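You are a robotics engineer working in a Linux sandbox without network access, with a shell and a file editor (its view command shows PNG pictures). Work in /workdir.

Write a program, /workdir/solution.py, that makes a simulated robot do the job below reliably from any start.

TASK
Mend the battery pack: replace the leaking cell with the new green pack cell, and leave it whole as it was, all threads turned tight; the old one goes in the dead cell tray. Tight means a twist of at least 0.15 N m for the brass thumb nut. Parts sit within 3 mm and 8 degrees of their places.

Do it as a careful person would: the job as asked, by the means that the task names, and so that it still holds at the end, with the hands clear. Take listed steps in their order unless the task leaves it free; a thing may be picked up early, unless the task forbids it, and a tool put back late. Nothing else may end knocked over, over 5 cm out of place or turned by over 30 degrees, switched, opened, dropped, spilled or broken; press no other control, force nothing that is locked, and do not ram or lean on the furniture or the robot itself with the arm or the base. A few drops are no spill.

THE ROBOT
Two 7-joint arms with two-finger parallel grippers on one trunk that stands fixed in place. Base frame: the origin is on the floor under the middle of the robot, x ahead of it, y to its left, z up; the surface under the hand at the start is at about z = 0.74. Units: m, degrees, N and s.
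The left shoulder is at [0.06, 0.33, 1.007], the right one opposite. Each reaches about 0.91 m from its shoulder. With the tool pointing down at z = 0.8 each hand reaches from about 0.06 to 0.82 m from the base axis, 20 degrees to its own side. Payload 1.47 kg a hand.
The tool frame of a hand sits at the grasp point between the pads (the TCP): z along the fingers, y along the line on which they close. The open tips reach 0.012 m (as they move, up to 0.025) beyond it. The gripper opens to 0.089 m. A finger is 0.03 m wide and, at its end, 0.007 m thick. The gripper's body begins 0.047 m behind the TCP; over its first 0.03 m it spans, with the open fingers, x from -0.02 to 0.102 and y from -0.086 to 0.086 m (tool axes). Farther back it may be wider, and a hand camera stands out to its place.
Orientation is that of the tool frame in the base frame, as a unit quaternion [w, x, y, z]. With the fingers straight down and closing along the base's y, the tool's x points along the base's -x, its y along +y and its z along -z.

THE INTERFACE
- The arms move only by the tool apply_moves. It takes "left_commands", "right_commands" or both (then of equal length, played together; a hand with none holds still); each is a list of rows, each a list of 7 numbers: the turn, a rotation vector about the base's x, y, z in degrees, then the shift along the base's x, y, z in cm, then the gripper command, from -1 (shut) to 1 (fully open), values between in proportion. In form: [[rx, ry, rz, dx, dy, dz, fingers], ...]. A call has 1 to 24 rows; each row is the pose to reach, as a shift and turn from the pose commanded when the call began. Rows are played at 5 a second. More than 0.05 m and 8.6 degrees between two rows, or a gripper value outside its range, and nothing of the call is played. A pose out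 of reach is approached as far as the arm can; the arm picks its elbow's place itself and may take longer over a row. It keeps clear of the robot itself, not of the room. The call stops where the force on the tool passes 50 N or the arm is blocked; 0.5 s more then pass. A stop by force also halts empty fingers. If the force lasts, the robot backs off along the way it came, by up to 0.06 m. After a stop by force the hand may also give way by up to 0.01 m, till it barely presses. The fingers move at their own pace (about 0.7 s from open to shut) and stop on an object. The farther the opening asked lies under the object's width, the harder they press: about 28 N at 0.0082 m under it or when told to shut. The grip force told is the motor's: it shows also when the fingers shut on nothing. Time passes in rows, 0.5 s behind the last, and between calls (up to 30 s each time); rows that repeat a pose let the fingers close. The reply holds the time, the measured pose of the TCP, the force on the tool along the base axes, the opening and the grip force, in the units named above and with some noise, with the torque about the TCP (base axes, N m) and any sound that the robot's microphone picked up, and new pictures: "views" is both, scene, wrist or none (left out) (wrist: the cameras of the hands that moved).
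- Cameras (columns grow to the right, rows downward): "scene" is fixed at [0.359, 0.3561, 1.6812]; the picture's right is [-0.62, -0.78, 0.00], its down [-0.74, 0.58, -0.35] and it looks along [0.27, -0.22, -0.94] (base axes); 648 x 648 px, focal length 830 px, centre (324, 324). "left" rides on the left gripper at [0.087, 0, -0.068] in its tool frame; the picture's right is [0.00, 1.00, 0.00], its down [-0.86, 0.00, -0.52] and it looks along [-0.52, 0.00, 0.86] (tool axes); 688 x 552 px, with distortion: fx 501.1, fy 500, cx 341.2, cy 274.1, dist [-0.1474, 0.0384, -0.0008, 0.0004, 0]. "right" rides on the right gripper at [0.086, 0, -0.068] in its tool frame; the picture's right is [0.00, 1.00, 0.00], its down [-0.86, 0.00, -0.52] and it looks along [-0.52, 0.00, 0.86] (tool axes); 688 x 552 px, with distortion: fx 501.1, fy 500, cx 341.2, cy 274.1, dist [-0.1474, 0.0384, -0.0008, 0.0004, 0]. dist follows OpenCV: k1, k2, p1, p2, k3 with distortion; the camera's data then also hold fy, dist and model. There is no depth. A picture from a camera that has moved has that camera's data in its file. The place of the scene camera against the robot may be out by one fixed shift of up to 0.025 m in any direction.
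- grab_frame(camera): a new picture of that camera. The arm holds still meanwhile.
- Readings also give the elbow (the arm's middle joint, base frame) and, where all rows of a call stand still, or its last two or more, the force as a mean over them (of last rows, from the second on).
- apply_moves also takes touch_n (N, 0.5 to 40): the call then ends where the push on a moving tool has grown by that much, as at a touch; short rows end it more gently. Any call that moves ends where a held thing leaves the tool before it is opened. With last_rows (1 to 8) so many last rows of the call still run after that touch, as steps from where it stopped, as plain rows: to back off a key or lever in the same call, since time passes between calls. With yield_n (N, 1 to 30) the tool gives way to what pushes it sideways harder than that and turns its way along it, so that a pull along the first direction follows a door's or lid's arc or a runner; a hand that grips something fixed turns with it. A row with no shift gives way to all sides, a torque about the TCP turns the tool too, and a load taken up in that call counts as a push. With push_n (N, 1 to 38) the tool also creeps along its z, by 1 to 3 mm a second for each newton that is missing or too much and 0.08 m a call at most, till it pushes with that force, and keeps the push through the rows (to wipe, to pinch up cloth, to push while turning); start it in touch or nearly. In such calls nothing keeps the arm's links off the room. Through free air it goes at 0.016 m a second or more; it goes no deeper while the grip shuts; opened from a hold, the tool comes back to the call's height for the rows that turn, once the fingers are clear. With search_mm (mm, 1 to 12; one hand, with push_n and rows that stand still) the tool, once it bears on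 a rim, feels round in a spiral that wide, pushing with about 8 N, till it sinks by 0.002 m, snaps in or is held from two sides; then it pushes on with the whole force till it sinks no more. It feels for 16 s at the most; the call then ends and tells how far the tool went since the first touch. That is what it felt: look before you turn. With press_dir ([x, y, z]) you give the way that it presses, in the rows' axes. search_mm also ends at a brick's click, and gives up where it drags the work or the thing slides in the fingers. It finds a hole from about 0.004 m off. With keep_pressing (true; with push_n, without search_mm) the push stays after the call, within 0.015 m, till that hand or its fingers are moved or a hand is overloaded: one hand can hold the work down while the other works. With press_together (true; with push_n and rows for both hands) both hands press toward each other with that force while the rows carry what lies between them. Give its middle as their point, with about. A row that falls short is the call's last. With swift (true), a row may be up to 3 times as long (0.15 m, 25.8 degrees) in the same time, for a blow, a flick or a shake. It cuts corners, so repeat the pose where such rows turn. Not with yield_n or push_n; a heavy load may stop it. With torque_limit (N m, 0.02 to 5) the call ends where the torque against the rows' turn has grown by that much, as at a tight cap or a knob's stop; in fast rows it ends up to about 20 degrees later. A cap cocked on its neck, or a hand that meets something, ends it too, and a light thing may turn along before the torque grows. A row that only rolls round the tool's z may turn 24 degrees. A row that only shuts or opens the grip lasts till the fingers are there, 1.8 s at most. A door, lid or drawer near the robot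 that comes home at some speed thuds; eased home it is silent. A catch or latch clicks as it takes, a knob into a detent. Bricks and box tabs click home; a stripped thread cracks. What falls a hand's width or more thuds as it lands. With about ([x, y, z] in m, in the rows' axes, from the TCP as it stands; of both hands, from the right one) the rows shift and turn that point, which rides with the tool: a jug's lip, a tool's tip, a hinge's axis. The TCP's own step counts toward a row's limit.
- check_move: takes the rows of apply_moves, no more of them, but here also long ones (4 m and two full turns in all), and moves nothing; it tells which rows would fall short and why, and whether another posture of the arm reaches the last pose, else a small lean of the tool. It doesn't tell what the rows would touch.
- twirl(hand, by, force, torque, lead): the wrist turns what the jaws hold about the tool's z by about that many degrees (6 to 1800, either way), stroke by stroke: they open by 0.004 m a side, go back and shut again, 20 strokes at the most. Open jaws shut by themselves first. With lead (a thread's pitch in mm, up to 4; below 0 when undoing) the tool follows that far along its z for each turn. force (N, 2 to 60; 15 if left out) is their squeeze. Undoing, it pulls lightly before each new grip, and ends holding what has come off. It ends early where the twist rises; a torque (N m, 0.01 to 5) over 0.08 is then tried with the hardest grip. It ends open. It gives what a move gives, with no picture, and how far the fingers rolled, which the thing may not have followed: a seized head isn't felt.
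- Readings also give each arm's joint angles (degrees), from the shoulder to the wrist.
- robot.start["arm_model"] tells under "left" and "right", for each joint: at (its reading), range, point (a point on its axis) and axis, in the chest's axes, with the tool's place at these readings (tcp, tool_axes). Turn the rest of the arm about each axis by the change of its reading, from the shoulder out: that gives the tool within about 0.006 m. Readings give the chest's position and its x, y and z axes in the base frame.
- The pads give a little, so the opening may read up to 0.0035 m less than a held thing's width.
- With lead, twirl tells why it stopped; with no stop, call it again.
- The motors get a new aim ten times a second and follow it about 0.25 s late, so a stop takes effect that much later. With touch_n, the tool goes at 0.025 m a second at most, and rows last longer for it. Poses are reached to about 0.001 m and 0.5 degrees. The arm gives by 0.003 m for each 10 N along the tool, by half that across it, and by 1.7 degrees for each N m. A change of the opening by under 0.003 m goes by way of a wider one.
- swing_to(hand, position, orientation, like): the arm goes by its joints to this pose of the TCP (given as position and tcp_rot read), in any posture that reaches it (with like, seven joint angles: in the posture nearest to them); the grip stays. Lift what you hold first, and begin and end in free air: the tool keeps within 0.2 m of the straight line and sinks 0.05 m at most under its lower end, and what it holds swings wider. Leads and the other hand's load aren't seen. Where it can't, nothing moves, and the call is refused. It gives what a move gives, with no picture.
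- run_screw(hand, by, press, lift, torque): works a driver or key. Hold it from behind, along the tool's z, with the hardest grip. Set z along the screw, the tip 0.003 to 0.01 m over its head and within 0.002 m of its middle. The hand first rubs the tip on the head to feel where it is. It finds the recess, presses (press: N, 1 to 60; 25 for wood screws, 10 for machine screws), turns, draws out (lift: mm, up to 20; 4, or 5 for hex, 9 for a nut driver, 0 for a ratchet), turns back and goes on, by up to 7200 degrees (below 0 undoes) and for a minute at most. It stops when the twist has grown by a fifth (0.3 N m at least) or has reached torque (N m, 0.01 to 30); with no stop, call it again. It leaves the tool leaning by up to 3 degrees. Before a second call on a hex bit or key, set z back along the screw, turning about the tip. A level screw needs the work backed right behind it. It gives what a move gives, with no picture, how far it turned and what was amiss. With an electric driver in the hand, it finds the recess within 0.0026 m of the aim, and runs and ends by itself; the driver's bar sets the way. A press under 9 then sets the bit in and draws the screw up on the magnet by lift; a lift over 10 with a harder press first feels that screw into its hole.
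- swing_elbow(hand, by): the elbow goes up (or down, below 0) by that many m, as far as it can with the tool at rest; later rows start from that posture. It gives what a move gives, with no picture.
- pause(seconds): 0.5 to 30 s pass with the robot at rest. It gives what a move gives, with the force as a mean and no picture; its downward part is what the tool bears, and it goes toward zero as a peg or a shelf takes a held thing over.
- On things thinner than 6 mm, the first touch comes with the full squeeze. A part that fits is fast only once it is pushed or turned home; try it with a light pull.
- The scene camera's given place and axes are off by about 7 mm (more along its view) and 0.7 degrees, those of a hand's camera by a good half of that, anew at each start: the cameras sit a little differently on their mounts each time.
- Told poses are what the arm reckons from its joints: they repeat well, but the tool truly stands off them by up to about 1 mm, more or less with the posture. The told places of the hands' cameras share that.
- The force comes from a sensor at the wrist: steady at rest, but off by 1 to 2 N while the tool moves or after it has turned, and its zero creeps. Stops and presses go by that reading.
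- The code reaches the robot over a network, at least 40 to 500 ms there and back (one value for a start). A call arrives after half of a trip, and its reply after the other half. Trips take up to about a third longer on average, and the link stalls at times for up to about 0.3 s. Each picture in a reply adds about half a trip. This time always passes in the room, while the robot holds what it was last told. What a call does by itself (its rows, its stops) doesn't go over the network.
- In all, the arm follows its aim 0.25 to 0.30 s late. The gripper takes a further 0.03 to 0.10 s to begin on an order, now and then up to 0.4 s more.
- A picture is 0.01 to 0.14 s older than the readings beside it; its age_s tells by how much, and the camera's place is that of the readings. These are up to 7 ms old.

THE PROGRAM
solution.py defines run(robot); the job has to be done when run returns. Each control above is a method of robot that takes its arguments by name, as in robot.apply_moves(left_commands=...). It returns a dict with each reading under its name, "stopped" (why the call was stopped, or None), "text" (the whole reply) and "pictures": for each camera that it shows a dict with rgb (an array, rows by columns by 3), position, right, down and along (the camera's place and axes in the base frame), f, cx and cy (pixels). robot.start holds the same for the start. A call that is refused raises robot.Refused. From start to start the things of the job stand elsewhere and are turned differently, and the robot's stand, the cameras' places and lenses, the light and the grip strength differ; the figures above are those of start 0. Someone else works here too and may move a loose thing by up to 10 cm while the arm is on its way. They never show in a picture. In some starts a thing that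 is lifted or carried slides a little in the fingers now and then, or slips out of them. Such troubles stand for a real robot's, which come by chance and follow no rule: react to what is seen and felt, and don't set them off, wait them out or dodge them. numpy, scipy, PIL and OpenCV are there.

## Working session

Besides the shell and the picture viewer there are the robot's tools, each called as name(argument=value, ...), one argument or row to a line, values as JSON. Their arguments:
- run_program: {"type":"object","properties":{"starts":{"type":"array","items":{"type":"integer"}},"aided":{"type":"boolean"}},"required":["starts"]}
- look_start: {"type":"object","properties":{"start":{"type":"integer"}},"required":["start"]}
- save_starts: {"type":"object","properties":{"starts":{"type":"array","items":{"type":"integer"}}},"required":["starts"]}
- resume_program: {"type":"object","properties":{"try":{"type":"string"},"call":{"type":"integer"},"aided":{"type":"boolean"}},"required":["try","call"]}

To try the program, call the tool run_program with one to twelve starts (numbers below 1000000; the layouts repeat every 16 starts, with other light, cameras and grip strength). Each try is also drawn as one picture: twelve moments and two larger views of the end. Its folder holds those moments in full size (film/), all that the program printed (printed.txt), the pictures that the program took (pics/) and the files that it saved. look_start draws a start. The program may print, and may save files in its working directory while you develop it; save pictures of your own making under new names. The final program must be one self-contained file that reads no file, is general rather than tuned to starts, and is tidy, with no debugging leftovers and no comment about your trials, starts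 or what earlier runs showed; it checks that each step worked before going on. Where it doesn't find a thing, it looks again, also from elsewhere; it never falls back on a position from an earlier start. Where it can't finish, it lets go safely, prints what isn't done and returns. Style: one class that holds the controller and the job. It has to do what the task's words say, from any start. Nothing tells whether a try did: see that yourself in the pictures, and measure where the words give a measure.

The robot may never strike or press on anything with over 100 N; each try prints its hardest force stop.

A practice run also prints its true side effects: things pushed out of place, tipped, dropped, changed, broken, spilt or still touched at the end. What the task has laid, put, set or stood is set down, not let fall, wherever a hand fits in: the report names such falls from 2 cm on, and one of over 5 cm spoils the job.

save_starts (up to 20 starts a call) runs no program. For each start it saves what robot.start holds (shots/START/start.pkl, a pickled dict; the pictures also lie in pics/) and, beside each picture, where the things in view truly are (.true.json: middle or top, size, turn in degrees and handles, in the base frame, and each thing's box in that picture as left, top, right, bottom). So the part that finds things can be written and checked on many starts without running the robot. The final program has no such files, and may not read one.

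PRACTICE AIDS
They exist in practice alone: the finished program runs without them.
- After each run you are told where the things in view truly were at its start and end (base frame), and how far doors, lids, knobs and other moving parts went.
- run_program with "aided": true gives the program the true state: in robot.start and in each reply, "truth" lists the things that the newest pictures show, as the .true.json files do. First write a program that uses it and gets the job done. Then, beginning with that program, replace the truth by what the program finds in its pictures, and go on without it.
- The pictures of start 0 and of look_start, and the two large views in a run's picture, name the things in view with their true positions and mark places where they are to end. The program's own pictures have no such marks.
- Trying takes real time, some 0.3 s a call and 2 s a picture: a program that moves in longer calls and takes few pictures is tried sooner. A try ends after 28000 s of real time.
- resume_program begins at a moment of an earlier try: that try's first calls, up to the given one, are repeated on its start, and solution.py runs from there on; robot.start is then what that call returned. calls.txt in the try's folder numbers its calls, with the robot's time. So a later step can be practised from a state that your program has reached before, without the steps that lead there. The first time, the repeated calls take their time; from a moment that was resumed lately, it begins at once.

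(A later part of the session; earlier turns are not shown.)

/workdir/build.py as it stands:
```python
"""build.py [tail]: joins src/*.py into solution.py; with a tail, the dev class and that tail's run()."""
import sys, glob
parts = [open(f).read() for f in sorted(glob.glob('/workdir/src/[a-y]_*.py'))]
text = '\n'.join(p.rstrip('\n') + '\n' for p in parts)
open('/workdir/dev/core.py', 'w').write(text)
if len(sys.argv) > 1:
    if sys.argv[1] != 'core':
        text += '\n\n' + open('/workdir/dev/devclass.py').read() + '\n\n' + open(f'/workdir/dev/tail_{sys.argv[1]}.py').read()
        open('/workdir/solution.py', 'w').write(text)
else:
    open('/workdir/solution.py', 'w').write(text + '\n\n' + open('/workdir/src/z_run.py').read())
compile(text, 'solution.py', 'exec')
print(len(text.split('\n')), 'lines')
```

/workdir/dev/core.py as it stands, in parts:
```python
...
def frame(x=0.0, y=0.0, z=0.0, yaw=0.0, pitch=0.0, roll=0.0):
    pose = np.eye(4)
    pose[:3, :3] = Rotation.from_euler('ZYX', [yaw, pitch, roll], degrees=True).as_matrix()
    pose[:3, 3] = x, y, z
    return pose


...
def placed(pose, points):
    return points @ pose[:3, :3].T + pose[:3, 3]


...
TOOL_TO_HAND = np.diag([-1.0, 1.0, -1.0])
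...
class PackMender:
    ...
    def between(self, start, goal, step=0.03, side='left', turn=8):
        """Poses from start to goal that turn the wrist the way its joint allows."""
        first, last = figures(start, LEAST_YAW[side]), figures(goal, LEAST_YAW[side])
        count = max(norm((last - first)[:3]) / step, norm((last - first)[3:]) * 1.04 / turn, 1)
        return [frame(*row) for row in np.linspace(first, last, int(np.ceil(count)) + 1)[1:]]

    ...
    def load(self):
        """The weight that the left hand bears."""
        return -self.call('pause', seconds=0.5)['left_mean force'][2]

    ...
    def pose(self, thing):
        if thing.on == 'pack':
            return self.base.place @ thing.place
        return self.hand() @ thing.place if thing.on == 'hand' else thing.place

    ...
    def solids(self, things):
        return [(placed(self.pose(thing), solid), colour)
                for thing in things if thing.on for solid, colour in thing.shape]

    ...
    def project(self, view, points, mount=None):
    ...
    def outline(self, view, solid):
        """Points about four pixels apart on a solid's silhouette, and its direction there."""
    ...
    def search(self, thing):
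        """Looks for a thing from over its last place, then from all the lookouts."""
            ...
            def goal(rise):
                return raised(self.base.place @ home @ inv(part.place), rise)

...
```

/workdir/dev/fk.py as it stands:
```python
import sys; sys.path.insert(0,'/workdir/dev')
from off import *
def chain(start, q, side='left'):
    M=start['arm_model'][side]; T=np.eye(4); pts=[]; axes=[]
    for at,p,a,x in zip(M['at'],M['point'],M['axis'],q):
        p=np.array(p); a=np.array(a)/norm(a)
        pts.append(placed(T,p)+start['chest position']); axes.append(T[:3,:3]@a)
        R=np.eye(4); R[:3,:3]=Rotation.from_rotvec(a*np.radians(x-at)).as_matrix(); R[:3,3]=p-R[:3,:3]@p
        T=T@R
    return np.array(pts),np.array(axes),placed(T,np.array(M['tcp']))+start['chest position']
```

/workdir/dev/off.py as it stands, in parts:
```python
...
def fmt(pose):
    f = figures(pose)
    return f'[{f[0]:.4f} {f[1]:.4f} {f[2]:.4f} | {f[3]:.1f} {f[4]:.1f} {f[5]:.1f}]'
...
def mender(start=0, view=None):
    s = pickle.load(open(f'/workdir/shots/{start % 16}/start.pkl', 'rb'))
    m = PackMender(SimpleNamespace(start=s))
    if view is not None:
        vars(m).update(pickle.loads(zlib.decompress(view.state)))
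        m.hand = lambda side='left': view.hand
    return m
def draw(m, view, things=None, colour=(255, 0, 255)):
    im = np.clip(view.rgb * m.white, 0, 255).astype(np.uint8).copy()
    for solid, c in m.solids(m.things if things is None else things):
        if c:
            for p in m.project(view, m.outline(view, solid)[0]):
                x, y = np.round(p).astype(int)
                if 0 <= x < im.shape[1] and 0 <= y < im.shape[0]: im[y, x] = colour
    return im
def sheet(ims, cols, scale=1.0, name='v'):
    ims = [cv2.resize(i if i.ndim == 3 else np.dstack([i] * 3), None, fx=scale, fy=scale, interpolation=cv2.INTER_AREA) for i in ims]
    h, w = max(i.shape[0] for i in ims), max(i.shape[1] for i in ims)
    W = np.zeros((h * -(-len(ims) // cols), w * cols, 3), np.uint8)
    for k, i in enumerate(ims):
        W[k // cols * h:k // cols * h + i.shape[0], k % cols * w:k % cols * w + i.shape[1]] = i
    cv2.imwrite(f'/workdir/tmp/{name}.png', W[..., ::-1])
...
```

```bash
cd /workdir; grep -v "fit \|VIEW\|check" runs/022_start0/log.txt | sed -n 1,110p | sed -E 's/ F\[[^]]*\] T[^ ]* w[^ ]*//; s/\[[0-9]+(, [0-9.]+)*\] l/ l/' | cut -c1-150
```

```text
== STEP 0 look the table over call 0 t=0.0
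1 t=3.6 move<survey<go [15] r[0.3297 -0.3604 1.0797 | 0.1 -0.0 0.1] j22,-44,-18,133,-12,89,-172
2 t=4.6 move<survey<go  l[0.3524 0.4013 1.1068 | -0.1 0.0 0.1] j-43,-36,19,124,11,91,153
3 t=6.2 survey<go swing_to['left', [0.42, 0.33, 1.06], [-0.13052619222005157, 0.0, 0.9914448613738104, 0.0], [-60, -35, 40, 120, 20, 90, 150]] l[0.420
4 t=7.2 move<survey<go  l[0.4202 0.3299 1.0605 | 0.4 15.1 0.0] j-78,-28,62,110,20,99,159
6 t=9.9 move<survey<go  l[0.4194 0.0800 1.0596 | -0.1 14.8 0.3] j-84,-55,71,92,51,119,173
8 t=13.2 move<survey<go  l[0.5305 0.1403 1.0709 | -90.2 20.1 -0.5] j-93,-46,90,82,26,97,90
10 t=15.7 move<survey<go  l[0.5293 0.3502 1.0596 | -89.8 35.0 0.2] j-91,-48,78,107,13,76,74
12 t=19.0 move<survey<go  l[0.6199 0.3300 1.0693 | 179.9 24.8 -0.0] j-62,-6,60,112,7,46,-5
14 t=21.5 move<survey<go  l[0.7403 0.2196 1.0700 | -179.8 27.0 0.2] j-26,31,51,79,-37,57,29
16 t=23.9 move<survey<go  l[0.6198 0.0802 1.0704 | -179.9 22.3 -0.1] j-22,18,58,92,-32,61,44
18 t=30.8 move<travel<survey<go  l[0.5733 0.1417 0.9764 | 127.7 9.4 -0.0] j-48,26,76,106,-24,60,-16 cpu4.4 STOP stopped in row 9 (left hand): the arm 
19 t=32.6 move<travel<survey<go  l[0.5648 0.1426 0.9689 | 119.9 7.6 -1.2] j-46,24,74,108,-23,60,-24 STOP stopped in row 3 (left hand): the arm was blo
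20 t=35.3 move<travel<survey<go  l[0.5506 0.1584 0.9445 | 102.9 3.0 -1.4] j-46,23,72,110,-24,61,-41 STOP stopped in row 6 (left hand): the arm was blo
21 t=37.7 move<travel<survey<go  l[0.5389 0.1757 0.9180 | 90.2 0.0 -0.8] j-46,22,70,114,-25,60,-54 STOP stopped in row 5 (left hand): the arm was bloc
22 t=38.7 move<travel<survey<go  l[0.5381 0.1854 0.9101 | 90.2 0.0 -0.2] j-47,23,70,115,-25,59,-55
23 t=39.7 move<travel<survey<go  l[0.5385 0.1856 0.9102 | 89.9 -0.1 0.1] j-46,23,69,114,-25,60,-55
25 t=43.9 move<travel<survey<go  l[0.5478 0.1970 0.9103 | -165.2 -0.1 0.1] j-31,15,49,114,-13,57,40
26 t=44.9 move<travel<survey<go  l[0.5484 0.1978 0.9092 | -164.8 -0.1 0.1] j-31,15,49,114,-14,57,40
28 t=48.7 move<travel<survey<go  l[0.5358 0.2041 0.9105 | -74.9 0.2 -0.1] j-20,10,36,117,-7,56,125
29 t=49.7 move<travel<survey<go  l[0.5354 0.2042 0.9095 | -75.0 0.2 -0.1] j-20,10,36,117,-7,56,125
   mount [0.0009 -0.0008 -0.0012 | -0.0 0.1 0.4] table 0.74
   chose [0.5398 0.1977 0.8295 | -110.0 0.0 0.0] [0.0149 0.0146]
32 t=53.2 move<travel<survey<go  l[0.5402 0.1976 0.8793 | -110.0 -0.1 0.1] j-25,15,42,118,-13,51,94
33 t=54.2 move<travel<survey<go  l[0.5401 0.1975 0.8801 | -110.0 -0.1 0.1] j-25,15,42,118,-12,51,94
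34 t=55.2 move<touch_top<touch_top<survey  l[0.5392 0.1971 0.8581 | -110.0 -0.1 0.1] j-24,17,41,120,-15,48,96
35 t=56.8 fingers<touch_top<touch_top<survey  l[0.5391 0.1973 0.8581 | -110.0 -0.1 0.1] j-24,17,41,120,-15,48,96
36 t=59.8 feel<touch_top<touch_top<survey  l[0.5394 0.1974 0.8462 | -110.0 -0.1 0.1] j-23,18,40,120,-16,47,97 STOP stopped in row 12 (left hand):
37 t=61.0 move<touch_top<touch_top<survey  l[0.5399 0.1980 0.8659 | -110.4 0.1 -0.2] j-23,16,41,119,-14,50,95
   top of cover: 0.50 mm
   mount [0.0009 -0.0003 -0.0016 | -0.0 0.1 0.4] table 0.7404999999999999
== STEP 1 take off the thumb nut call 37 t=61.0
38 t=66.0 fingers<reach_for<unscrew<remove  l[0.5398 0.1981 0.8657 | -110.4 0.1 -0.2] j-23,16,41,119,-14,50,95 cpu3.6
   chose [0.5617 0.2578 0.8305 | -110.0 0.0 0.0] [0.015  0.0149 0.0149 0.0149]
40 t=67.8 move<travel<reach_for<unscrew  l[0.5618 0.2574 0.8962 | -110.0 0.1 -0.1] j-28,14,39,115,-11,54,86
41 t=68.8 move<travel<reach_for<unscrew  l[0.5623 0.2582 0.8951 | -110.0 -0.1 0.3] j-28,14,39,115,-11,54,86
43 t=70.0 move<settle<reach_for<unscrew  l[0.5607 0.2579 0.8949 | -110.0 0.1 -0.2] j-28,14,39,115,-11,54,86
44 t=70.9 move<settle<reach_for<unscrew  l[0.5615 0.2571 0.8952 | -110.0 0.1 -0.1] j-28,14,39,115,-11,54,86
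45 t=71.9 move<settle<reach_for<unscrew  l[0.5615 0.2574 0.8964 | -110.0 0.1 -0.1] j-28,14,39,115,-11,54,86
46 t=75.5 move<creep<reach_for<unscrew  l[0.5615 0.2567 0.8305 | -110.0 -0.1 0.3] j-25,21,35,119,-17,45,90
48 t=78.2 roll<grip_nut<unscrew<remove  l[0.5616 0.2526 0.8347 | -177.6 0.5 -0.1] j-32,23,43,118,-21,46,26 STOP stopped in row 5 (left hand): the arm 
50 t=81.1 move<settle<grip_nut<unscrew  l[0.5615 0.2491 0.8381 | 138.9 0.6 -1.1] j-33,23,45,118,-23,46,-15 STOP stopped in row 8 (left hand): the arm 
51 t=83.6 move<settle<grip_nut<unscrew  l[0.5636 0.2446 0.8437 | 104.3 0.1 -1.8] j-34,22,46,118,-23,47,-49 STOP stopped in row 6 (left hand): the arm 
52 t=86.5 move<settle<grip_nut<unscrew  l[0.5641 0.2451 0.8439 | 76.2 -0.9 -1.4] j-33,22,46,118,-23,47,-78 STOP stopped in row 8 (left hand): the arm 
53 t=89.6 move<settle<grip_nut<unscrew  l[0.5640 0.2490 0.8412 | 49.0 -1.1 -0.5] j-32,22,44,118,-22,47,-106 STOP stopped in row 9 (left hand): the arm
54 t=90.8 move<settle<grip_nut<unscrew  l[0.5598 0.2572 0.8345 | 45.1 -0.1 0.6] j-33,23,44,118,-22,48,-111
TROUBLE the left hand fell short of its goal
55 t=92.8 move<recover<recover<go  l[0.5608 0.2567 0.8870 | 45.0 -0.1 -0.0] j-36,17,48,116,-16,54,-115
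   chose [0.5608 0.2570 0.8305 | 70.0 0.0 0.0] [0.015  0.0149 0.0148 0.0148]
57 t=94.9 move<travel<reach_for<unscrew  l[0.5610 0.2573 0.8949 | 69.9 0.1 0.1] j-33,16,44,115,-13,55,-92
58 t=95.9 move<travel<reach_for<unscrew  l[0.5612 0.2572 0.8951 | 69.9 0.1 0.1] j-33,16,44,115,-13,55,-92
60 t=97.1 move<settle<reach_for<unscrew  l[0.5612 0.2573 0.8961 | 69.9 0.1 0.1] j-33,15,44,115,-13,55,-93
61 t=98.1 move<settle<reach_for<unscrew  l[0.5620 0.2564 0.8956 | 69.8 -0.3 -0.1] j-32,15,44,115,-14,54,-92
62 t=99.1 move<settle<reach_for<unscrew  l[0.5614 0.2575 0.8954 | 69.2 0.1 0.1] j-33,16,44,115,-13,55,-93
63 t=102.5 move<creep<reach_for<unscrew  l[0.5622 0.2571 0.8308 | 69.8 0.2 0.1] j-29,23,40,118,-20,46,-88
65 t=103.7 move<settle<reach_for<unscrew  l[0.5622 0.2573 0.8297 | 69.8 -0.3 -0.0] j-29,22,40,118,-20,46,-88
66 t=104.7 move<settle<reach_for<unscrew  l[0.5612 0.2570 0.8308 | 69.3 0.4 -0.3] j-30,22,40,119,-19,46,-89
67 t=105.7 move<settle<reach_for<unscrew  l[0.5621 0.2576 0.8304 | 69.8 -0.3 -0.0] j-29,22,40,118,-20,46,-88
68 t=106.8 roll<grip_nut<unscrew<remove  l[0.5621 0.2574 0.8305 | 44.7 -0.4 -0.0] j-33,24,44,118,-23,46,-111
70 t=108.0 move<settle<grip_nut<unscrew  l[0.5614 0.2568 0.8309 | 45.3 0.0 -0.1] j-33,24,44,118,-22,47,-111
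71 t=109.0 move<settle<grip_nut<unscrew  l[0.5614 0.2570 0.8306 | 44.8 0.2 0.4] j-33,24,44,118,-22,47,-111
72 t=110.0 move<settle<grip_nut<unscrew  l[0.5612 0.2571 0.8305 | 45.3 0.0 -0.1] j-33,24,44,118,-22,47,-111
73 t=111.2 fingers<grip<grip_nut<unscrew  l[0.5611 0.2572 0.8306 | 45.3 0.0 -0.1] j-33,24,44,118,-22,47,-111
74 t=114.2 roll<unscrew<remove<take_off  l[0.5612 0.2572 0.8312 | -44.8 -0.2 -0.2] j8,17,1,119,0,44,143
75 t=115.3 fingers<grip_nut<unscrew<remove  l[0.5612 0.2572 0.8313 | -44.8 -0.2 -0.2] j8,17,1,119,0,44,143
76 t=118.5 roll<grip_nut<unscrew<remove  l[0.5612 0.2572 0.8313 | 44.8 -0.0 -0.3] j-34,24,45,118,-23,47,-111
78 t=119.8 move<settle<grip_nut<unscrew  l[0.5619 0.2567 0.8310 | 45.0 0.1 -0.2] j-34,24,45,118,-23,47,-110
79 t=120.9 fingers<grip<grip_nut<unscrew  l[0.5617 0.2570 0.8310 | 45.0 0.0 -0.1] j-34,24,45,118,-23,47,-110
80 t=123.9 roll<unscrew<remove<take_off  l[0.5618 0.2566 0.8315 | -44.9 -0.2 0.3] j6,17,2,119,-1,44,144
81 t=125.1 fingers<grip_nut<unscrew<remove  l[0.5618 0.2566 0.8315 | -44.9 -0.2 0.3] j6,17,2,119,-1,44,144
82 t=128.3 roll<grip_nut<unscrew<remove  l[0.5616 0.2563 0.8316 | 45.0 -0.3 -0.2] j-33,24,44,118,-23,46,-110
84 t=129.6 move<settle<grip_nut<unscrew  l[0.5631 0.2569 0.8315 | 45.3 0.2 0.3] j-33,24,44,117,-23,48,-110
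85 t=130.5 move<settle<grip_nut<unscrew  l[0.5628 0.2559 0.8315 | 44.9 0.0 0.0] j-33,24,44,118,-23,47,-111
86 t=131.5 move<settle<grip_nut<unscrew  l[0.5619 0.2566 0.8315 | 44.8 0.0 0.0] j-33,24,44,118,-23,47,-111
87 t=132.7 fingers<grip<grip_nut<unscrew  l[0.5618 0.2568 0.8316 | 44.9 -0.0 0.1] j-33,24,44,118,-23,47,-111
88 t=135.7 roll<unscrew<remove<take_off  l[0.5617 0.2571 0.8322 | -45.1 -0.2 0.1] j6,17,2,119,-1,44,144
89 t=136.9 fingers<grip_nut<unscrew<remove  l[0.5617 0.2571 0.8322 | -45.1 -0.2 0.1] j6,17,2,119,-1,44,144
90 t=139.8 roll<grip_nut<unscrew<remove  l[0.5623 0.2559 0.8317 | 44.6 0.0 -0.1] j-33,24,44,118,-22,47,-111
TROUBLE the pack is not where it was
92 t=142.4 move<recover<recover<go  l[0.5616 0.2566 0.8912 | 45.0 -0.1 -0.0] j-36,17,48,115,-15,54,-116
93 t=143.8 fingers<search<recover<recover  l[0.5616 0.2566 0.8912 | 45.0 -0.1 -0.0] j-36,17,48,115,-15,54,-116
94 t=145.7 move<travel<search<recover  l[0.5254 0.1823 0.9399 | 45.0 -0.1 -0.0] j-33,8,53,116,-8,60,-112
95 t=146.7 move<travel<search<recover  l[0.5254 0.1824 0.9410 | 45.0 -0.1 -0.0] j-33,8,53,116,-7,60,-112
97 t=148.4 fingers<reach_for<unscrew<remove  l[0.5257 0.1829 0.9410 | 45.0 0.0 -0.1] j-33,8,53,115,-7,60,-112
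   chose [0.5635 0.2570 0.8323 | 99.2 0.0 0.0] [0.015  0.0149 0.0148 0.0148]
99 t=151.2 move<travel<reach_for<unscrew  l[0.5635 0.2569 0.8972 | 99.2 0.2 0.0] j-29,15,40,114,-12,55,-64
100 t=152.2 move<travel<reach_for<unscrew  l[0.5634 0.2567 0.8973 | 99.1 0.2 0.0] j-29,15,40,114,-12,55,-64
102 t=153.4 move<settle<reach_for<unscrew  l[0.5633 0.2580 0.8971 | 99.1 0.0 0.0] j-30,15,40,114,-12,55,-64
103 t=154.4 move<settle<reach_for<unscrew  l[0.5632 0.2569 0.8972 | 99.4 -0.2 0.1] j-29,15,40,114,-12,55,-64
104 t=157.8 move<creep<reach_for<unscrew  l[0.5621 0.2571 0.8323 | 99.4 -0.1 0.2] j-28,22,39,118,-19,46,-59
106 t=158.9 move<settle<reach_for<unscrew  l[0.5628 0.2568 0.8323 | 99.4 0.2 -0.1] j-28,22,39,118,-19,46,-59
107 t=160.4 roll<grip_nut<unscrew<remove  l[0.5635 0.2536 0.8359 | 44.2 -0.5 -0.3] j-36,25,48,118,-25,48,-110
109 t=162.0 move<settle<grip_nut<unscrew  l[0.5644 0.2538 0.8369 | 44.9 -0.6 -0.3] j-36,25,48,117,-25,48,-109 STOP stopped in row 2 (left hand): the a
110 t=163.0 move<settle<grip_nut<unscrew  l[0.5637 0.2548 0.8353 | 44.6 -0.2 0.2] j-36,25,47,117,-25,48,-110
111 t=164.7 move<settle<grip_nut<unscrew  l[0.5649 0.2552 0.8352 | 44.8 -0.5 -0.1] j-31,23,42,117,-22,47,-112 STOP stopped in row 2 (left hand): the a
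112 t=165.7 move<settle<grip_nut<unscrew  l[0.5633 0.2562 0.8324 | 44.7 0.0 -0.1] j-32,23,43,118,-21,47,-112
113 t=166.9 fingers<grip<grip_nut<unscrew  l[0.5621 0.2572 0.8324 | 45.3 0.1 0.0] j-32,23,42,118,-21,47,-112
114 t=169.9 roll<unscrew<remove<take_off  l[0.5632 0.2568 0.8332 | -45.0 -0.3 -0.0] j7,17,1,118,-0,44,143
115 t=171.1 fingers<grip_nut<unscrew<remove  l[0.5632 0.2568 0.8331 | -45.0 -0.3 -0.0] j7,17,1,118,-0,44,143
116 t=174.1 roll<grip_nut<unscrew<remove  l[0.5627 0.2569 0.8324 | 44.8 -0.1 -0.0] j-30,23,41,118,-20,46,-113
118 t=175.2 move<settle<grip_nut<unscrew  l[0.5642 0.2567 0.8326 | 44.9 -0.1 -0.0] j-30,23,41,118,-20,47,-112
119 t=176.2 move<settle<grip_nut<unscrew  l[0.5641 0.2567 0.8337 | 45.4 0.4 -0.1] j-30,23,41,117,-20,47,-112
120 t=177.2 move<settle<grip_nut<unscrew  l[0.5639 0.2567 0.8328 | 44.9 -0.1 -0.0] j-30,23,41,118,-20,47,-112
121 t=178.4 fingers<grip<grip_nut<unscrew  l[0.5634 0.2572 0.8328 | 45.0 -0.1 0.1] j-30,23,41,118,-20,47,-112
122 t=181.5 roll<unscrew<remove<take_off  l[0.5640 0.2567 0.8332 | -44.9 -0.1 0.3] j9,17,-1,118,0,44,143
123 t=182.7 fingers<grip_nut<unscrew<remove  l[0.5640 0.2568 0.8332 | -44.9 -0.1 0.3] j9,17,-1,118,0,44,143
124 t=185.9 roll<grip_nut<unscrew<remove  l[0.5639 0.2568 0.8337 | 44.7 -0.4 0.2] j-31,23,42,118,-21,47,-112
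126 t=187.1 move<settle<grip_nut<unscrew  l[0.5650 0.2566 0.8337 | 45.0 0.2 0.2] j-31,23,42,117,-21,47,-112
127 t=188.1 move<settle<grip_nut<unscrew  l[0.5639 0.2578 0.8331 | 45.0 0.1 -0.3] j-31,23,42,118,-21,46,-112
128 t=189.0 move<settle<grip_nut<unscrew  l[0.5650 0.2572 0.8338 | 45.0 0.2 0.2] j-31,23,42,117,-21,48,-112
```

```bash
cd /workdir; cat > tmp/t5.py <<'E'
import sys; sys.path.insert(0,'/workdir/dev')
from fk import *
import re
st=pickle.load(open('shots/0/start.pkl','rb'))
def fk(q,side='left'):
    M=st['arm_model'][side]; T=np.eye(4); pts=[]; axes=[]
    for at,p,a,x in zip(M['at'],M['point'],M['axis'],q):
        p=np.array(p); a=np.array(a)/norm(a)
        pts.append(placed(T,p)+st['chest position']); axes.append(T[:3,:3]@a)
        R=np.eye(4); R[:3,:3]=Rotation.from_rotvec(a*np.radians(x-at)).as_matrix(); R[:3,3]=p-R[:3,:3]@p
        T=T@R
    H=np.eye(4); H[:3,3]=placed(T,np.array(M['tcp']))+st['chest position']; H[:3,:3]=T[:3,:3]@np.array(M['tool_axes']).T@TOOL_TO_HAND
    return np.array(pts),np.array(axes),H
def step(q,goal,side,W=np.ones(7)):
    for _ in range(3):
        P,A,H=fk(q,side)
        J=np.vstack([np.cross(A,H[:3,3]-P).T,A.T])
        e=np.r_[goal[:3,3]-H[:3,3],Rotation.from_matrix(goal[:3,:3]@H[:3,:3].T).as_rotvec()]
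        q=q+np.degrees(W*(np.linalg.pinv(J*W)@e))
    return q
def swivel(q,side='left'):
    P,A,H=fk(q,side); ax=P[5]-P[0]; ax/=norm(ax); e=P[3]-P[0]; e-=ax*(e@ax)
    l=np.cross([0,0,1],ax); l/=norm(l)
    return np.degrees(np.arctan2(-e@l,e@np.cross(ax,l)))
if __name__=='__main__':
  m=mender(0)
  for f in ('022_start0','022_start3'):
    rows=[]
    for line in open(f'runs/{f}/log.txt'):
        g=re.search(r'^(\d+) t=.* ([lr])\[([-\d. ]+)\|([-\d. ]+)\] F.* j([-\d,]+)',line)
        if g: rows.append((int(g[1]),g[2],frame(*map(float,(g[3]+g[4]).split())),np.array(list(map(float,g[5].split(',')))),line))
    for side in ('left','right'):
        R=[r for r in rows if r[1]==side[0]]
        n=0
        for a,b in zip(R,R[1:]):
            if abs(a[3]-b[3]).max()<35 or 'swing' in b[4]: continue
            q=a[3]
            for p in m.between(a[2],b[2],0.01,side,3): q=step(q,p,side)
            n+=1
            if n<14: print(f,b[0],side[0],b[3].round(0),(q-b[3]).round(0),'sw %.0f -> %.0f'%(swivel(a[3],side),swivel(b[3],side)))
E
python tmp/t5.py
```

```text
022_start0 8 l [-93. -46.  90.  82.  26.  97.  90.] [-0.  0. -1. -0. -0.  0. -0.] sw 72 -> 57
022_start0 12 l [-62.  -6.  60. 112.   7.  46.  -5.] [-3. -0.  3. -0.  1.  0. -1.] sw 57 -> 6
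022_start0 14 l [-26.  31.  51.  79. -37.  57.  29.] [-1.  0.  1. -0. -0.  0.  1.] sw 6 -> -26
022_start0 18 l [-48.  26.  76. 106. -24.  60. -16.] [ 2. -2. -2.  0.  2. -0. -2.] sw -18 -> -28
022_start0 25 l [-31.  15.  49. 114. -13.  57.  40.] [-0.  0.  1. -0. -1. -0. -0.] sw -23 -> -12
022_start0 28 l [-20.  10.  36. 117.  -7.  56. 125.] [-2. -0.  3. -0. -1. -0.  1.] sw -12 -> -6
022_start0 48 l [-32.  23.  43. 118. -21.  46.  26.] [-3.  1.  4. -0. -3.  1.  2.] sw -12 -> -16
022_start0 50 l [-33.  23.  45. 118. -23.  46. -15.] [-5.  2.  6.  0. -4.  2.  2.] sw -16 -> -16
022_start0 74 l [  8.  17.   1. 119.   0.  44. 143.] [-2.  0.  1. -0. -1. -0.  1.] sw -17 -> -0
022_start0 76 l [ -34.   24.   45.  118.  -23.   47. -111.] [ 3. -1. -4.  0.  2. -1. -2.] sw -0 -> -17
022_start0 80 l [  6.  17.   2. 119.  -1.  44. 144.] [-1.  0.  1. -0. -0. -1.  1.] sw -17 -> -1
022_start0 82 l [ -33.   24.   44.  118.  -23.   46. -110.] [ 0. -1. -0.  0.  1.  0. -1.] sw -1 -> -17
022_start0 88 l [  6.  17.   2. 119.  -1.  44. 144.] [-0.  0.  1. -0. -0. -0. -0.] sw -17 -> -1
022_start0 316 r [ 141.  -75.  -56.  140.  -90.  104. -175.] [-93.  50.  58.   5.  51. -66. -26.] sw 24 -> 81
022_start0 434 r [ 133.    9.  -94.  123. -124.  -12. -142.] [ -9. -28.  17.  11.  28.  26. -45.] sw 34 -> -10
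022_start0 435 r [  77.   42. -125.  114. -146.  -93.  -55.] [-1.  1.  0. -0.  0. -0. -1.] sw -10 -> -50
022_start3 8 l [-92. -46.  88.  83.  26.  96.  90.] [-0.  0.  1. -0. -0.  0. -0.] sw 72 -> 58
022_start3 12 l [-64.  -6.  62. 112.   8.  46.  -6.] [-1. -0.  1.  0.  0. -0.  0.] sw 57 -> 6
022_start3 14 l [-27.  31.  52.  79. -37.  57.  29.] [-0.  1.  1. -0. -1.  1.  1.] sw 6 -> -27
022_start3 18 l [-22.  58.  68.  76. -38.  66. -51.] [-0. -0.  0.  0.  0.  0.  0.] sw -19 -> -54
022_start3 21 l [ -2.  36.  37.  87. -44.  55.  66.] [ 0.  1.  1. -0. -0. -0.  0.] sw -54 -> -21
022_start3 24 l [  5.  44.  29.  68. -20.  73. 138.] [ 0. -1. -1.  0.  1. -0. -1.] sw -22 -> -20
022_start3 47 l [-26.  57.  67.  91. -55.  70. -83.] [ 0. -0. -0. -0.  0. -0. -1.] sw -17 -> -51
022_start3 53 l [  2.  35.  24.  94. -17.  54. 167.] [-0.  0. -0.  0.  0.  0. -0.] sw -51 -> -14
022_start3 55 l [-26.  57.  67.  91. -55.  70. -83.] [ 0.  0.  0. -0. -0.  1. -0.] sw -14 -> -51
022_start3 61 l [  2.  35.  24.  94. -16.  54. 167.] [-0.  0. -0.  0. -1.  0.  0.] sw -51 -> -14
022_start3 63 l [-26.  57.  67.  91. -55.  70. -84.] [-0. -0.  0. -0.  0.  0.  0.] sw -14 -> -51
022_start3 68 l [  2.  35.  24.  94. -16.  54. 167.] [ 0.  0. -1.  0. -0.  0. -0.] sw -50 -> -14
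022_start3 70 l [-26.  57.  68.  91. -55.  70. -83.] [-0. -0. -1.  0.  0.  0. -0.] sw -14 -> -52
```

```bash
cd /workdir; awk '/STEP 2/,/STEP 4/' runs/022_start0/log.txt | grep "fit \|TROUBLE\|STEP\|chose" | cut -c1-150 | head -40; echo; awk '/STEP 1/,/STEP 2/' runs/022_start3/log.txt | grep "fit \|TROUBLE\|STEP\|chose" | cut -c1-150 | head -16
```

```text
== STEP 2 take off the thumb nut call 170 t=253.8
   chose [0.5175 0.1397 0.8305 | -52.2 0.0 0.0] [0.015  0.015  0.0149 0.0148]
   fit pack(table) v[30] [0.5434 0.1991 0.7405 | -111.8 0.0 0.0] sup 0.77 seen 0.74 d [-0.0007 0.0015 0.0000 | 0.5 0.0 0.0]
   fit pack(table) v[31] [0.5433 0.1992 0.7405 | -111.8 0.0 0.0] sup 0.55 seen 0.66 d [-0.0001 -0.0001 0.0000 | -0.0 0.0 0.0]
   fit pack(table) v[32] [0.5425 0.1991 0.7405 | -111.7 0.0 0.0] sup 0.67 seen 0.53 d [0.0004 -0.0007 0.0000 | 0.1 0.0 0.0]
   fit pack(table) v[33] [0.5430 0.1996 0.7405 | -111.7 0.0 0.0] sup 0.65 seen 0.52 d [-0.0007 0.0003 0.0000 | -0.0 0.0 0.0]
   fit pack(table) v[34] [0.5428 0.2013 0.7405 | -111.5 0.0 0.0] sup 0.66 seen 0.54 d [-0.0014 -0.0009 0.0000 | 0.2 0.0 0.0]
   fit pack(table) v[35] [0.5431 0.2027 0.7405 | -111.3 0.0 0.0] sup 0.68 seen 0.53 d [-0.0015 -0.0002 0.0000 | 0.2 0.0 0.0]
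   fit pack(table) v[36] [0.5436 0.2040 0.7405 | -111.1 0.0 0.0] sup 0.64 seen 0.53 d [-0.0013 -0.0000 0.0000 | 0.1 0.0 0.0]
   fit pack(table) v[37] [0.5440 0.2047 0.7405 | -110.6 0.0 0.0] sup 0.68 seen 0.53 d [-0.0009 0.0001 0.0000 | 0.5 0.0 0.0]
   fit pack(table) v[38] [0.5446 0.2069 0.7405 | -110.0 0.0 0.0] sup 0.63 seen 0.54 d [-0.0023 -0.0002 0.0000 | 0.6 0.0 0.0]
   fit pack(table) v[39] [0.5450 0.2089 0.7405 | -109.7 0.0 0.0] sup 0.69 seen 0.55 d [-0.0020 -0.0003 0.0000 | 0.3 0.0 0.0]
   fit pack(table) v[40] [0.5454 0.2099 0.7405 | -109.9 0.0 0.0] sup 0.62 seen 0.54 d [-0.0010 0.0001 0.0000 | -0.2 0.0 0.0]
   fit pack(table) v[41] [0.5455 0.2102 0.7405 | -109.5 0.0 0.0] sup 0.68 seen 0.56 d [-0.0003 0.0000 0.0000 | 0.4 0.0 0.0]
   fit thumb nut(hand) v[42] [0.5291 0.1441 0.8339 | -45.3 2.1 0.1] sup 0.36 seen 0.51 d [0.0068 0.0000 -0.0004 | 0.0 2.3 -0.0]
   chose [0.6403 0.1512 0.7717 | 165.0 -0.0 0.0] [0.034  0.0339 0.0338 0.0336]
== STEP 3 take off the cover call 281 t=416.3
   chose [0.5455 0.2102 0.8300 | -109.5 0.0 0.0] [0.0148 0.0148]
   fit pack(table) v[43] [0.5457 0.2094 0.7405 | -109.2 0.0 0.0] sup 0.71 seen 0.89 d [0.0006 0.0004 0.0000 | 0.3 0.0 0.0]
   fit pack(table) v[44] [0.5458 0.2092 0.7405 | -109.1 0.0 0.0] sup 0.65 seen 0.77 d [0.0002 0.0002 0.0000 | 0.1 0.0 0.0]
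   fit cover(hand) v[45] [0.5470 0.2084 0.8353 | -109.1 -0.1 0.1] sup 0.54 seen 0.64 d [0.0006 0.0011 0.0006 | -0.1 -0.2 -0.1]
   chose [0.4801 0.3819 0.8138 | -149.9 -0.1 0.1] [0.0343 0.0342 0.0342 0.0341]
== STEP 4 take off the board call 308 t=454.6

== STEP 1 take off the thumb nut call 33 t=52.9
   chose [0.6176 0.1123 0.8307 | -71.5 0.0 0.0] [0.0149 0.0149 0.0148 0.0148]
   fit pack(table) v[11] [0.6654 0.0699 0.7407 | -41.6 0.0 0.0] sup 0.78 seen 0.75 d [-0.0001 -0.0001 0.0000 | -0.1 0.0 0.0]
   fit pack(table) v[12] [0.6654 0.0702 0.7407 | -41.5 0.0 0.0] sup 0.71 seen 0.60 d [-0.0002 0.0002 0.0000 | 0.1 0.0 0.0]
   fit pack(table) v[13] [0.6656 0.0700 0.7407 | -41.5 0.0 0.0] sup 0.77 seen 0.55 d [0.0002 -0.0000 0.0000 | -0.1 0.0 0.0]
   fit pack(table) v[14] [0.6651 0.0691 0.7407 | -41.0 0.0 0.0] sup 0.72 seen 0.56 d [0.0002 -0.0010 0.0000 | 0.5 0.0 0.0]
   fit pack(table) v[15] [0.6646 0.0693 0.7407 | -40.5 0.0 0.0] sup 0.75 seen 0.56 d [-0.0005 -0.0002 0.0000 | 0.5 0.0 0.0]
   fit pack(table) v[16] [0.6643 0.0694 0.7407 | -39.8 0.0 0.0] sup 0.65 seen 0.55 d [-0.0003 -0.0001 0.0000 | 0.7 0.0 0.0]
   fit pack(table) v[17] [0.6639 0.0687 0.7407 | -39.6 0.0 0.0] sup 0.68 seen 0.56 d [0.0001 -0.0008 0.0000 | 0.2 0.0 0.0]
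   fit pack(table) v[18] [0.6636 0.0688 0.7407 | -39.1 0.0 0.0] sup 0.62 seen 0.56 d [-0.0002 -0.0001 0.0000 | 0.5 0.0 0.0]
   fit pack(table) v[19] [0.6627 0.0690 0.7407 | -38.4 0.0 0.0] sup 0.75 seen 0.56 d [-0.0009 -0.0005 0.0000 | 0.8 0.0 0.0]
   fit pack(table) v[20] [0.6613 0.0682 0.7407 | -36.7 0.0 0.0] sup 0.69 seen 0.57 d [-0.0006 -0.0014 0.0000 | 1.7 0.0 0.0]
   fit pack(table) v[21] [0.6615 0.0679 0.7407 | -36.5 0.0 0.0] sup 0.76 seen 0.57 d [0.0003 -0.0001 0.0000 | 0.2 0.0 0.0]
   fit pack(table) v[22] [0.6604 0.0679 0.7407 | -36.4 0.0 0.0] sup 0.69 seen 0.57 d [-0.0008 -0.0007 0.0000 | 0.1 0.0 0.0]
   fit pack(table) v[23] [0.6592 0.0684 0.7407 | -35.3 0.0 0.0] sup 0.70 seen 0.55 d [-0.0012 -0.0003 0.0000 | 1.0 0.0 0.0]
   fit pack(table) v[24] [0.6587 0.0678 0.7407 | -34.8 0.0 0.0] sup 0.74 seen 0.55 d [-0.0001 -0.0008 0.0000 | 0.6 0.0 0.0]
```

```bash
cd /workdir; grep -l twirl runs/0*/solution.py | head -20; grep -h -i "twirl" runs/0{0,1}*/calls.txt | cut -c1-260 | head -14; grep -h -i "rolled\|stroke" runs/0{0,1}*/printed.txt | cut -c1-420 | head -8
```

```text
runs/003_start0/solution.py
runs/004_start0/solution.py
runs/005_start0/solution.py
runs/020_start0/solution.py
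runs/022_start0/solution.py
runs/022_start3/solution.py
21 68.3 s twirl
21 68.3 s twirl
23 127.9 s twirl
25 187.6 s twirl
27 218.2 s twirl
21 68.3 s twirl
23 127.9 s twirl
25 187.6 s twirl
27 218.2 s twirl
39 233.8 s twirl
21 68.3 s twirl
23 127.9 s twirl
25 187.6 s twirl
27 218.2 s twirl
fingers rolled: -360.0
strokes: 3
['left_mean force', 'right_mean force', 'fingers rolled', 'strokes']
time_s: 127.9 | left_position: [0.5534, 0.2583, 0.8306] | left_tcp_rot: [0.004, -0.004, 1.0, 0.002] | left_force: [0.4, 0.3, 0.0] | left_mean force: [0.34, 0.37, -0.04] | left_torque: [-0.04, 0.06, 0.0] | left_grip_width: 0.0368 | left_grip_force: 0.1 | fingers rolled: -720.0 | strokes: 5
time_s: 187.6 | left_position: [0.5521, 0.2576, 0.8333] | left_tcp_rot: [0.003, -0.007, 1.0, 0.007] | left_force: [0.4, 0.3, 0.2] | left_mean force: [0.45, 0.43, 0.08] | left_torque: [-0.04, 0.07, -0.01] | left_grip_width: 0.0356 | left_grip_force: 0.1 | fingers rolled: -720.0 | strokes: 5
time_s: 218.2 | left_position: [0.5519, 0.257, 0.8397] | left_tcp_rot: [0.0, -0.094, 0.996, 0.007] | left_force: [0.6, 0.0, -0.6] | left_torque: [-0.01, 0.11, 0.0] | left_grip_width: 0.0236 | left_grip_force: 28.0 | fingers rolled: -370.0 | strokes: 3 | stopped: it has come off its thread and is still held
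time_s: 233.8 | left_position: [0.5193, 0.1401, 0.8488] | left_tcp_rot: [-0.001, 0.0, 1.0, -0.002] | left_force: [-0.3, 0.4, -0.1] | left_mean force: [-0.22, 0.33, 0.17] | left_torque: [-0.05, -0.06, 0.0] | left_grip_width: 0.0 | left_grip_force: 22.6 | fingers rolled: 0.0 | strokes: 0 | stopped: the jaws are shut, and hold nothing
```

```bash
cd /workdir; grep -n "fit thumb" runs/022_start*/log.txt | cut -c1-200; cat > tmp/t6.py <<'E'
import sys; sys.path.insert(0,'/workdir/dev')
from off import *
ims=[]
for f,n in [('022_start0',42),('022_start0',41),('022_start0',29),('022_start0',45)]:
    v=load('runs/'+f,n); m=mender(0,v); ims.append(draw(m,v))
sheet(ims,2,1.0)
E
python tmp/t6.py
```

```text
runs/022_start0/log.txt:250:   fit thumb nut(hand) v[29] [0.5717 0.2531 0.8335 | -44.7 2.6 -0.2] sup 0.66 seen 0.50 d [0.0078 0.0003 -0.0012 | 0.0 2.4 -0.0]
runs/022_start0/log.txt:377:   fit thumb nut(hand) v[42] [0.5291 0.1441 0.8339 | -45.3 2.1 0.1] sup 0.36 seen 0.51 d [0.0068 0.0000 -0.0004 | 0.0 2.3 -0.0]
runs/022_start3/log.txt:274:   fit thumb nut(hand) v[29] [0.6080 0.0936 0.8330 | -44.9 1.9 0.0] sup 0.57 seen 0.51 d [0.0073 -0.0002 -0.0019 | -0.0 1.9 0.0]
```

View /workdir/tmp/v.png

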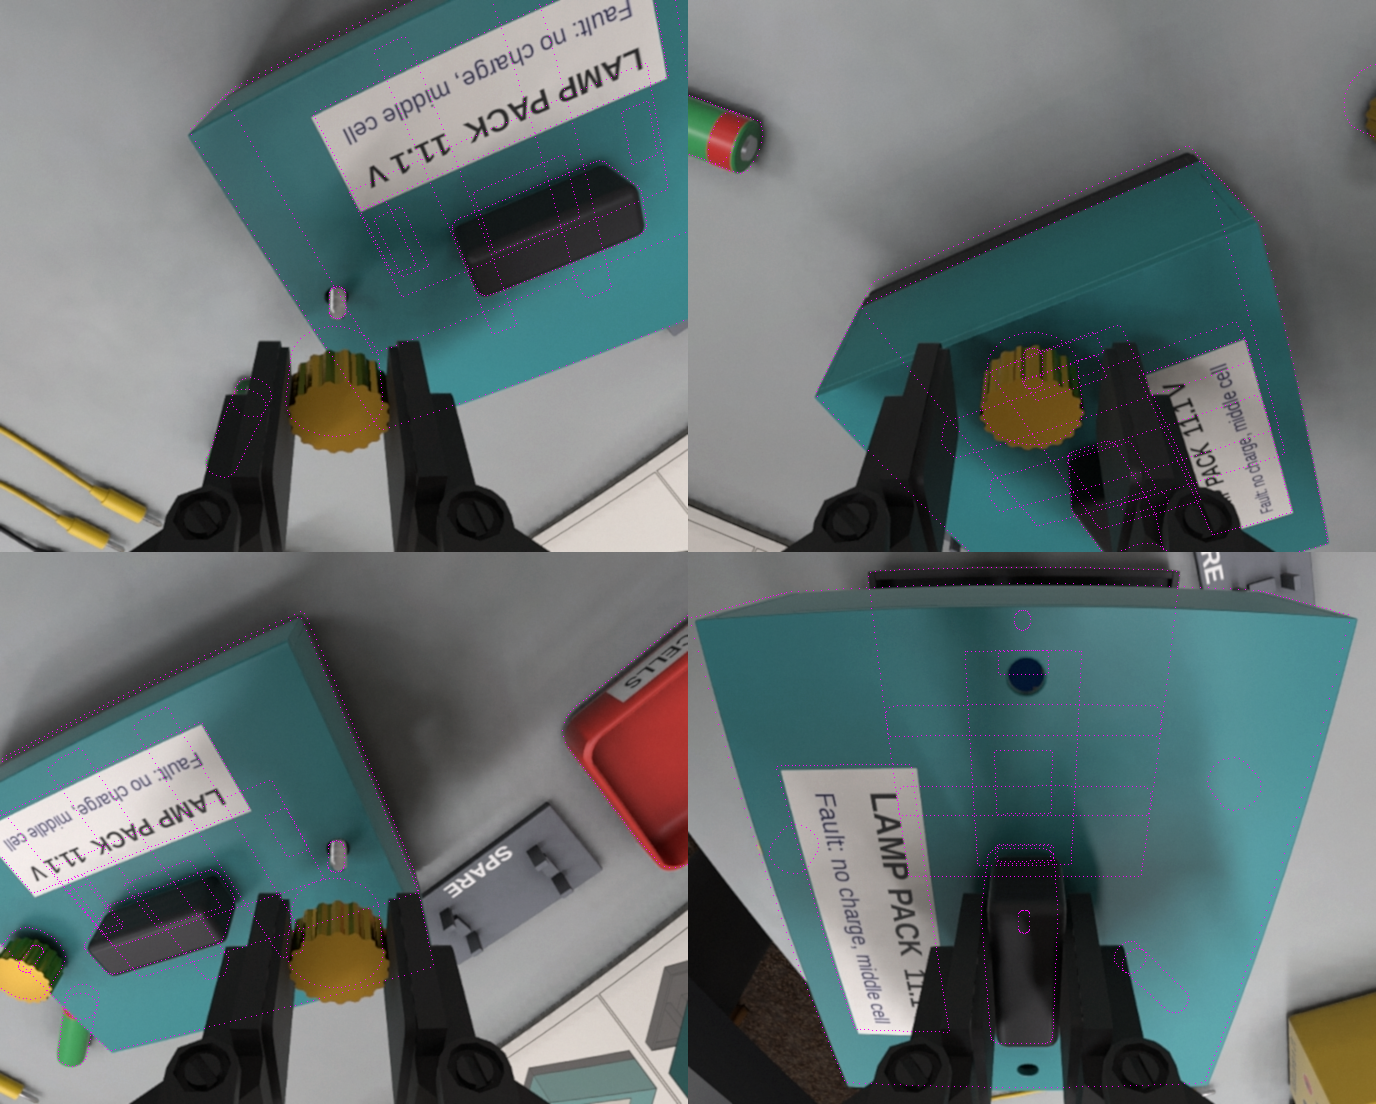

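```bash
cd /workdir; cat > tmp/t6.py <<'E'
import sys; sys.path.insert(0,'/workdir/dev')
from off import *
ims=[]
for f,n,box_ in [('022_start0',42,(260,270)),('022_start0',41,(260,290)),('022_start0',31,(260,290)),('022_start0',43,(260,0))]:
    v=load('runs/'+f,n); m=mender(0,v)
    x,y=box_
    raw=np.clip(v.rgb*m.white,0,255).astype(np.uint8)[y:y+200,x:x+170]
    im=cv2.resize(raw,None,fx=2,fy=2,interpolation=cv2.INTER_CUBIC); ims.append(im.copy())
    for solid,c in m.solids(m.nuts+[m.base]):
        if c in('brass','red'):
            for p in m.project(v,m.outline(v,solid)[0]):
                cv2.circle(im,tuple(np.round((p-(x,y)+0.5)*2-0.5).astype(int)),1,(255,0,255),-1)
    ims.append(im)
    print(n,[(t.on,fmt(inv(v.hand)@m.pose(t))) for t in m.nuts], fmt(v.hand))
    for t in v.truth or []:
        if 'nut' in t['name']: print('   ',t['centre'],t.get('foot_top_z'))
sheet(ims,4,1.0)
E
python tmp/t6.py
```

```text
42 [('table', '[-0.1178 -0.0581 -0.1244 | -14.7 0.2 -0.1]'), ('hand', '[-0.0008 0.0000 -0.0312 | 0.0 0.0 -0.0]')] [0.5247 0.1484 0.8654 | -45.3 -0.2 0.1]
    [0.398, 0.198, 0.747] [0.74, 0.755]
    [0.525, 0.149, 0.845] [0.837, 0.852]
41 [('table', '[-0.0588 0.1175 -0.0937 | -104.7 0.6 -0.2]'), ('pack', '[-0.0007 0.0012 -0.0280 | -154.6 0.3 -0.6]')] [0.5247 0.1495 0.8355 | 44.7 0.0 -0.6]
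    [0.398, 0.198, 0.747] [0.74, 0.755]
    [0.524, 0.15, 0.814] [0.807, 0.822]
31 [('table', '[-0.1134 -0.0615 -0.0908 | -8.0 -0.1 0.2]'), ('pack', '[0.0000 0.0001 -0.0283 | -59.8 0.1 0.2]')] [0.5197 0.1396 0.8308 | -52.0 0.2 -0.2]
    [0.398, 0.198, 0.747] [0.74, 0.755]
    [0.518, 0.14, 0.809] [0.802, 0.817]
43 [('table', '[0.0664 -0.1297 -0.1544 | 49.5 -0.4 -0.2]'), ('table', '[0.0239 0.1098 -0.1541 | -85.5 0.1 0.4]')] [0.5455 0.2091 0.8950 | -109.5 0.4 -0.1]
    [0.398, 0.198, 0.747] [0.74, 0.755]
    [0.64, 0.153, 0.747] [0.74, 0.755]
```

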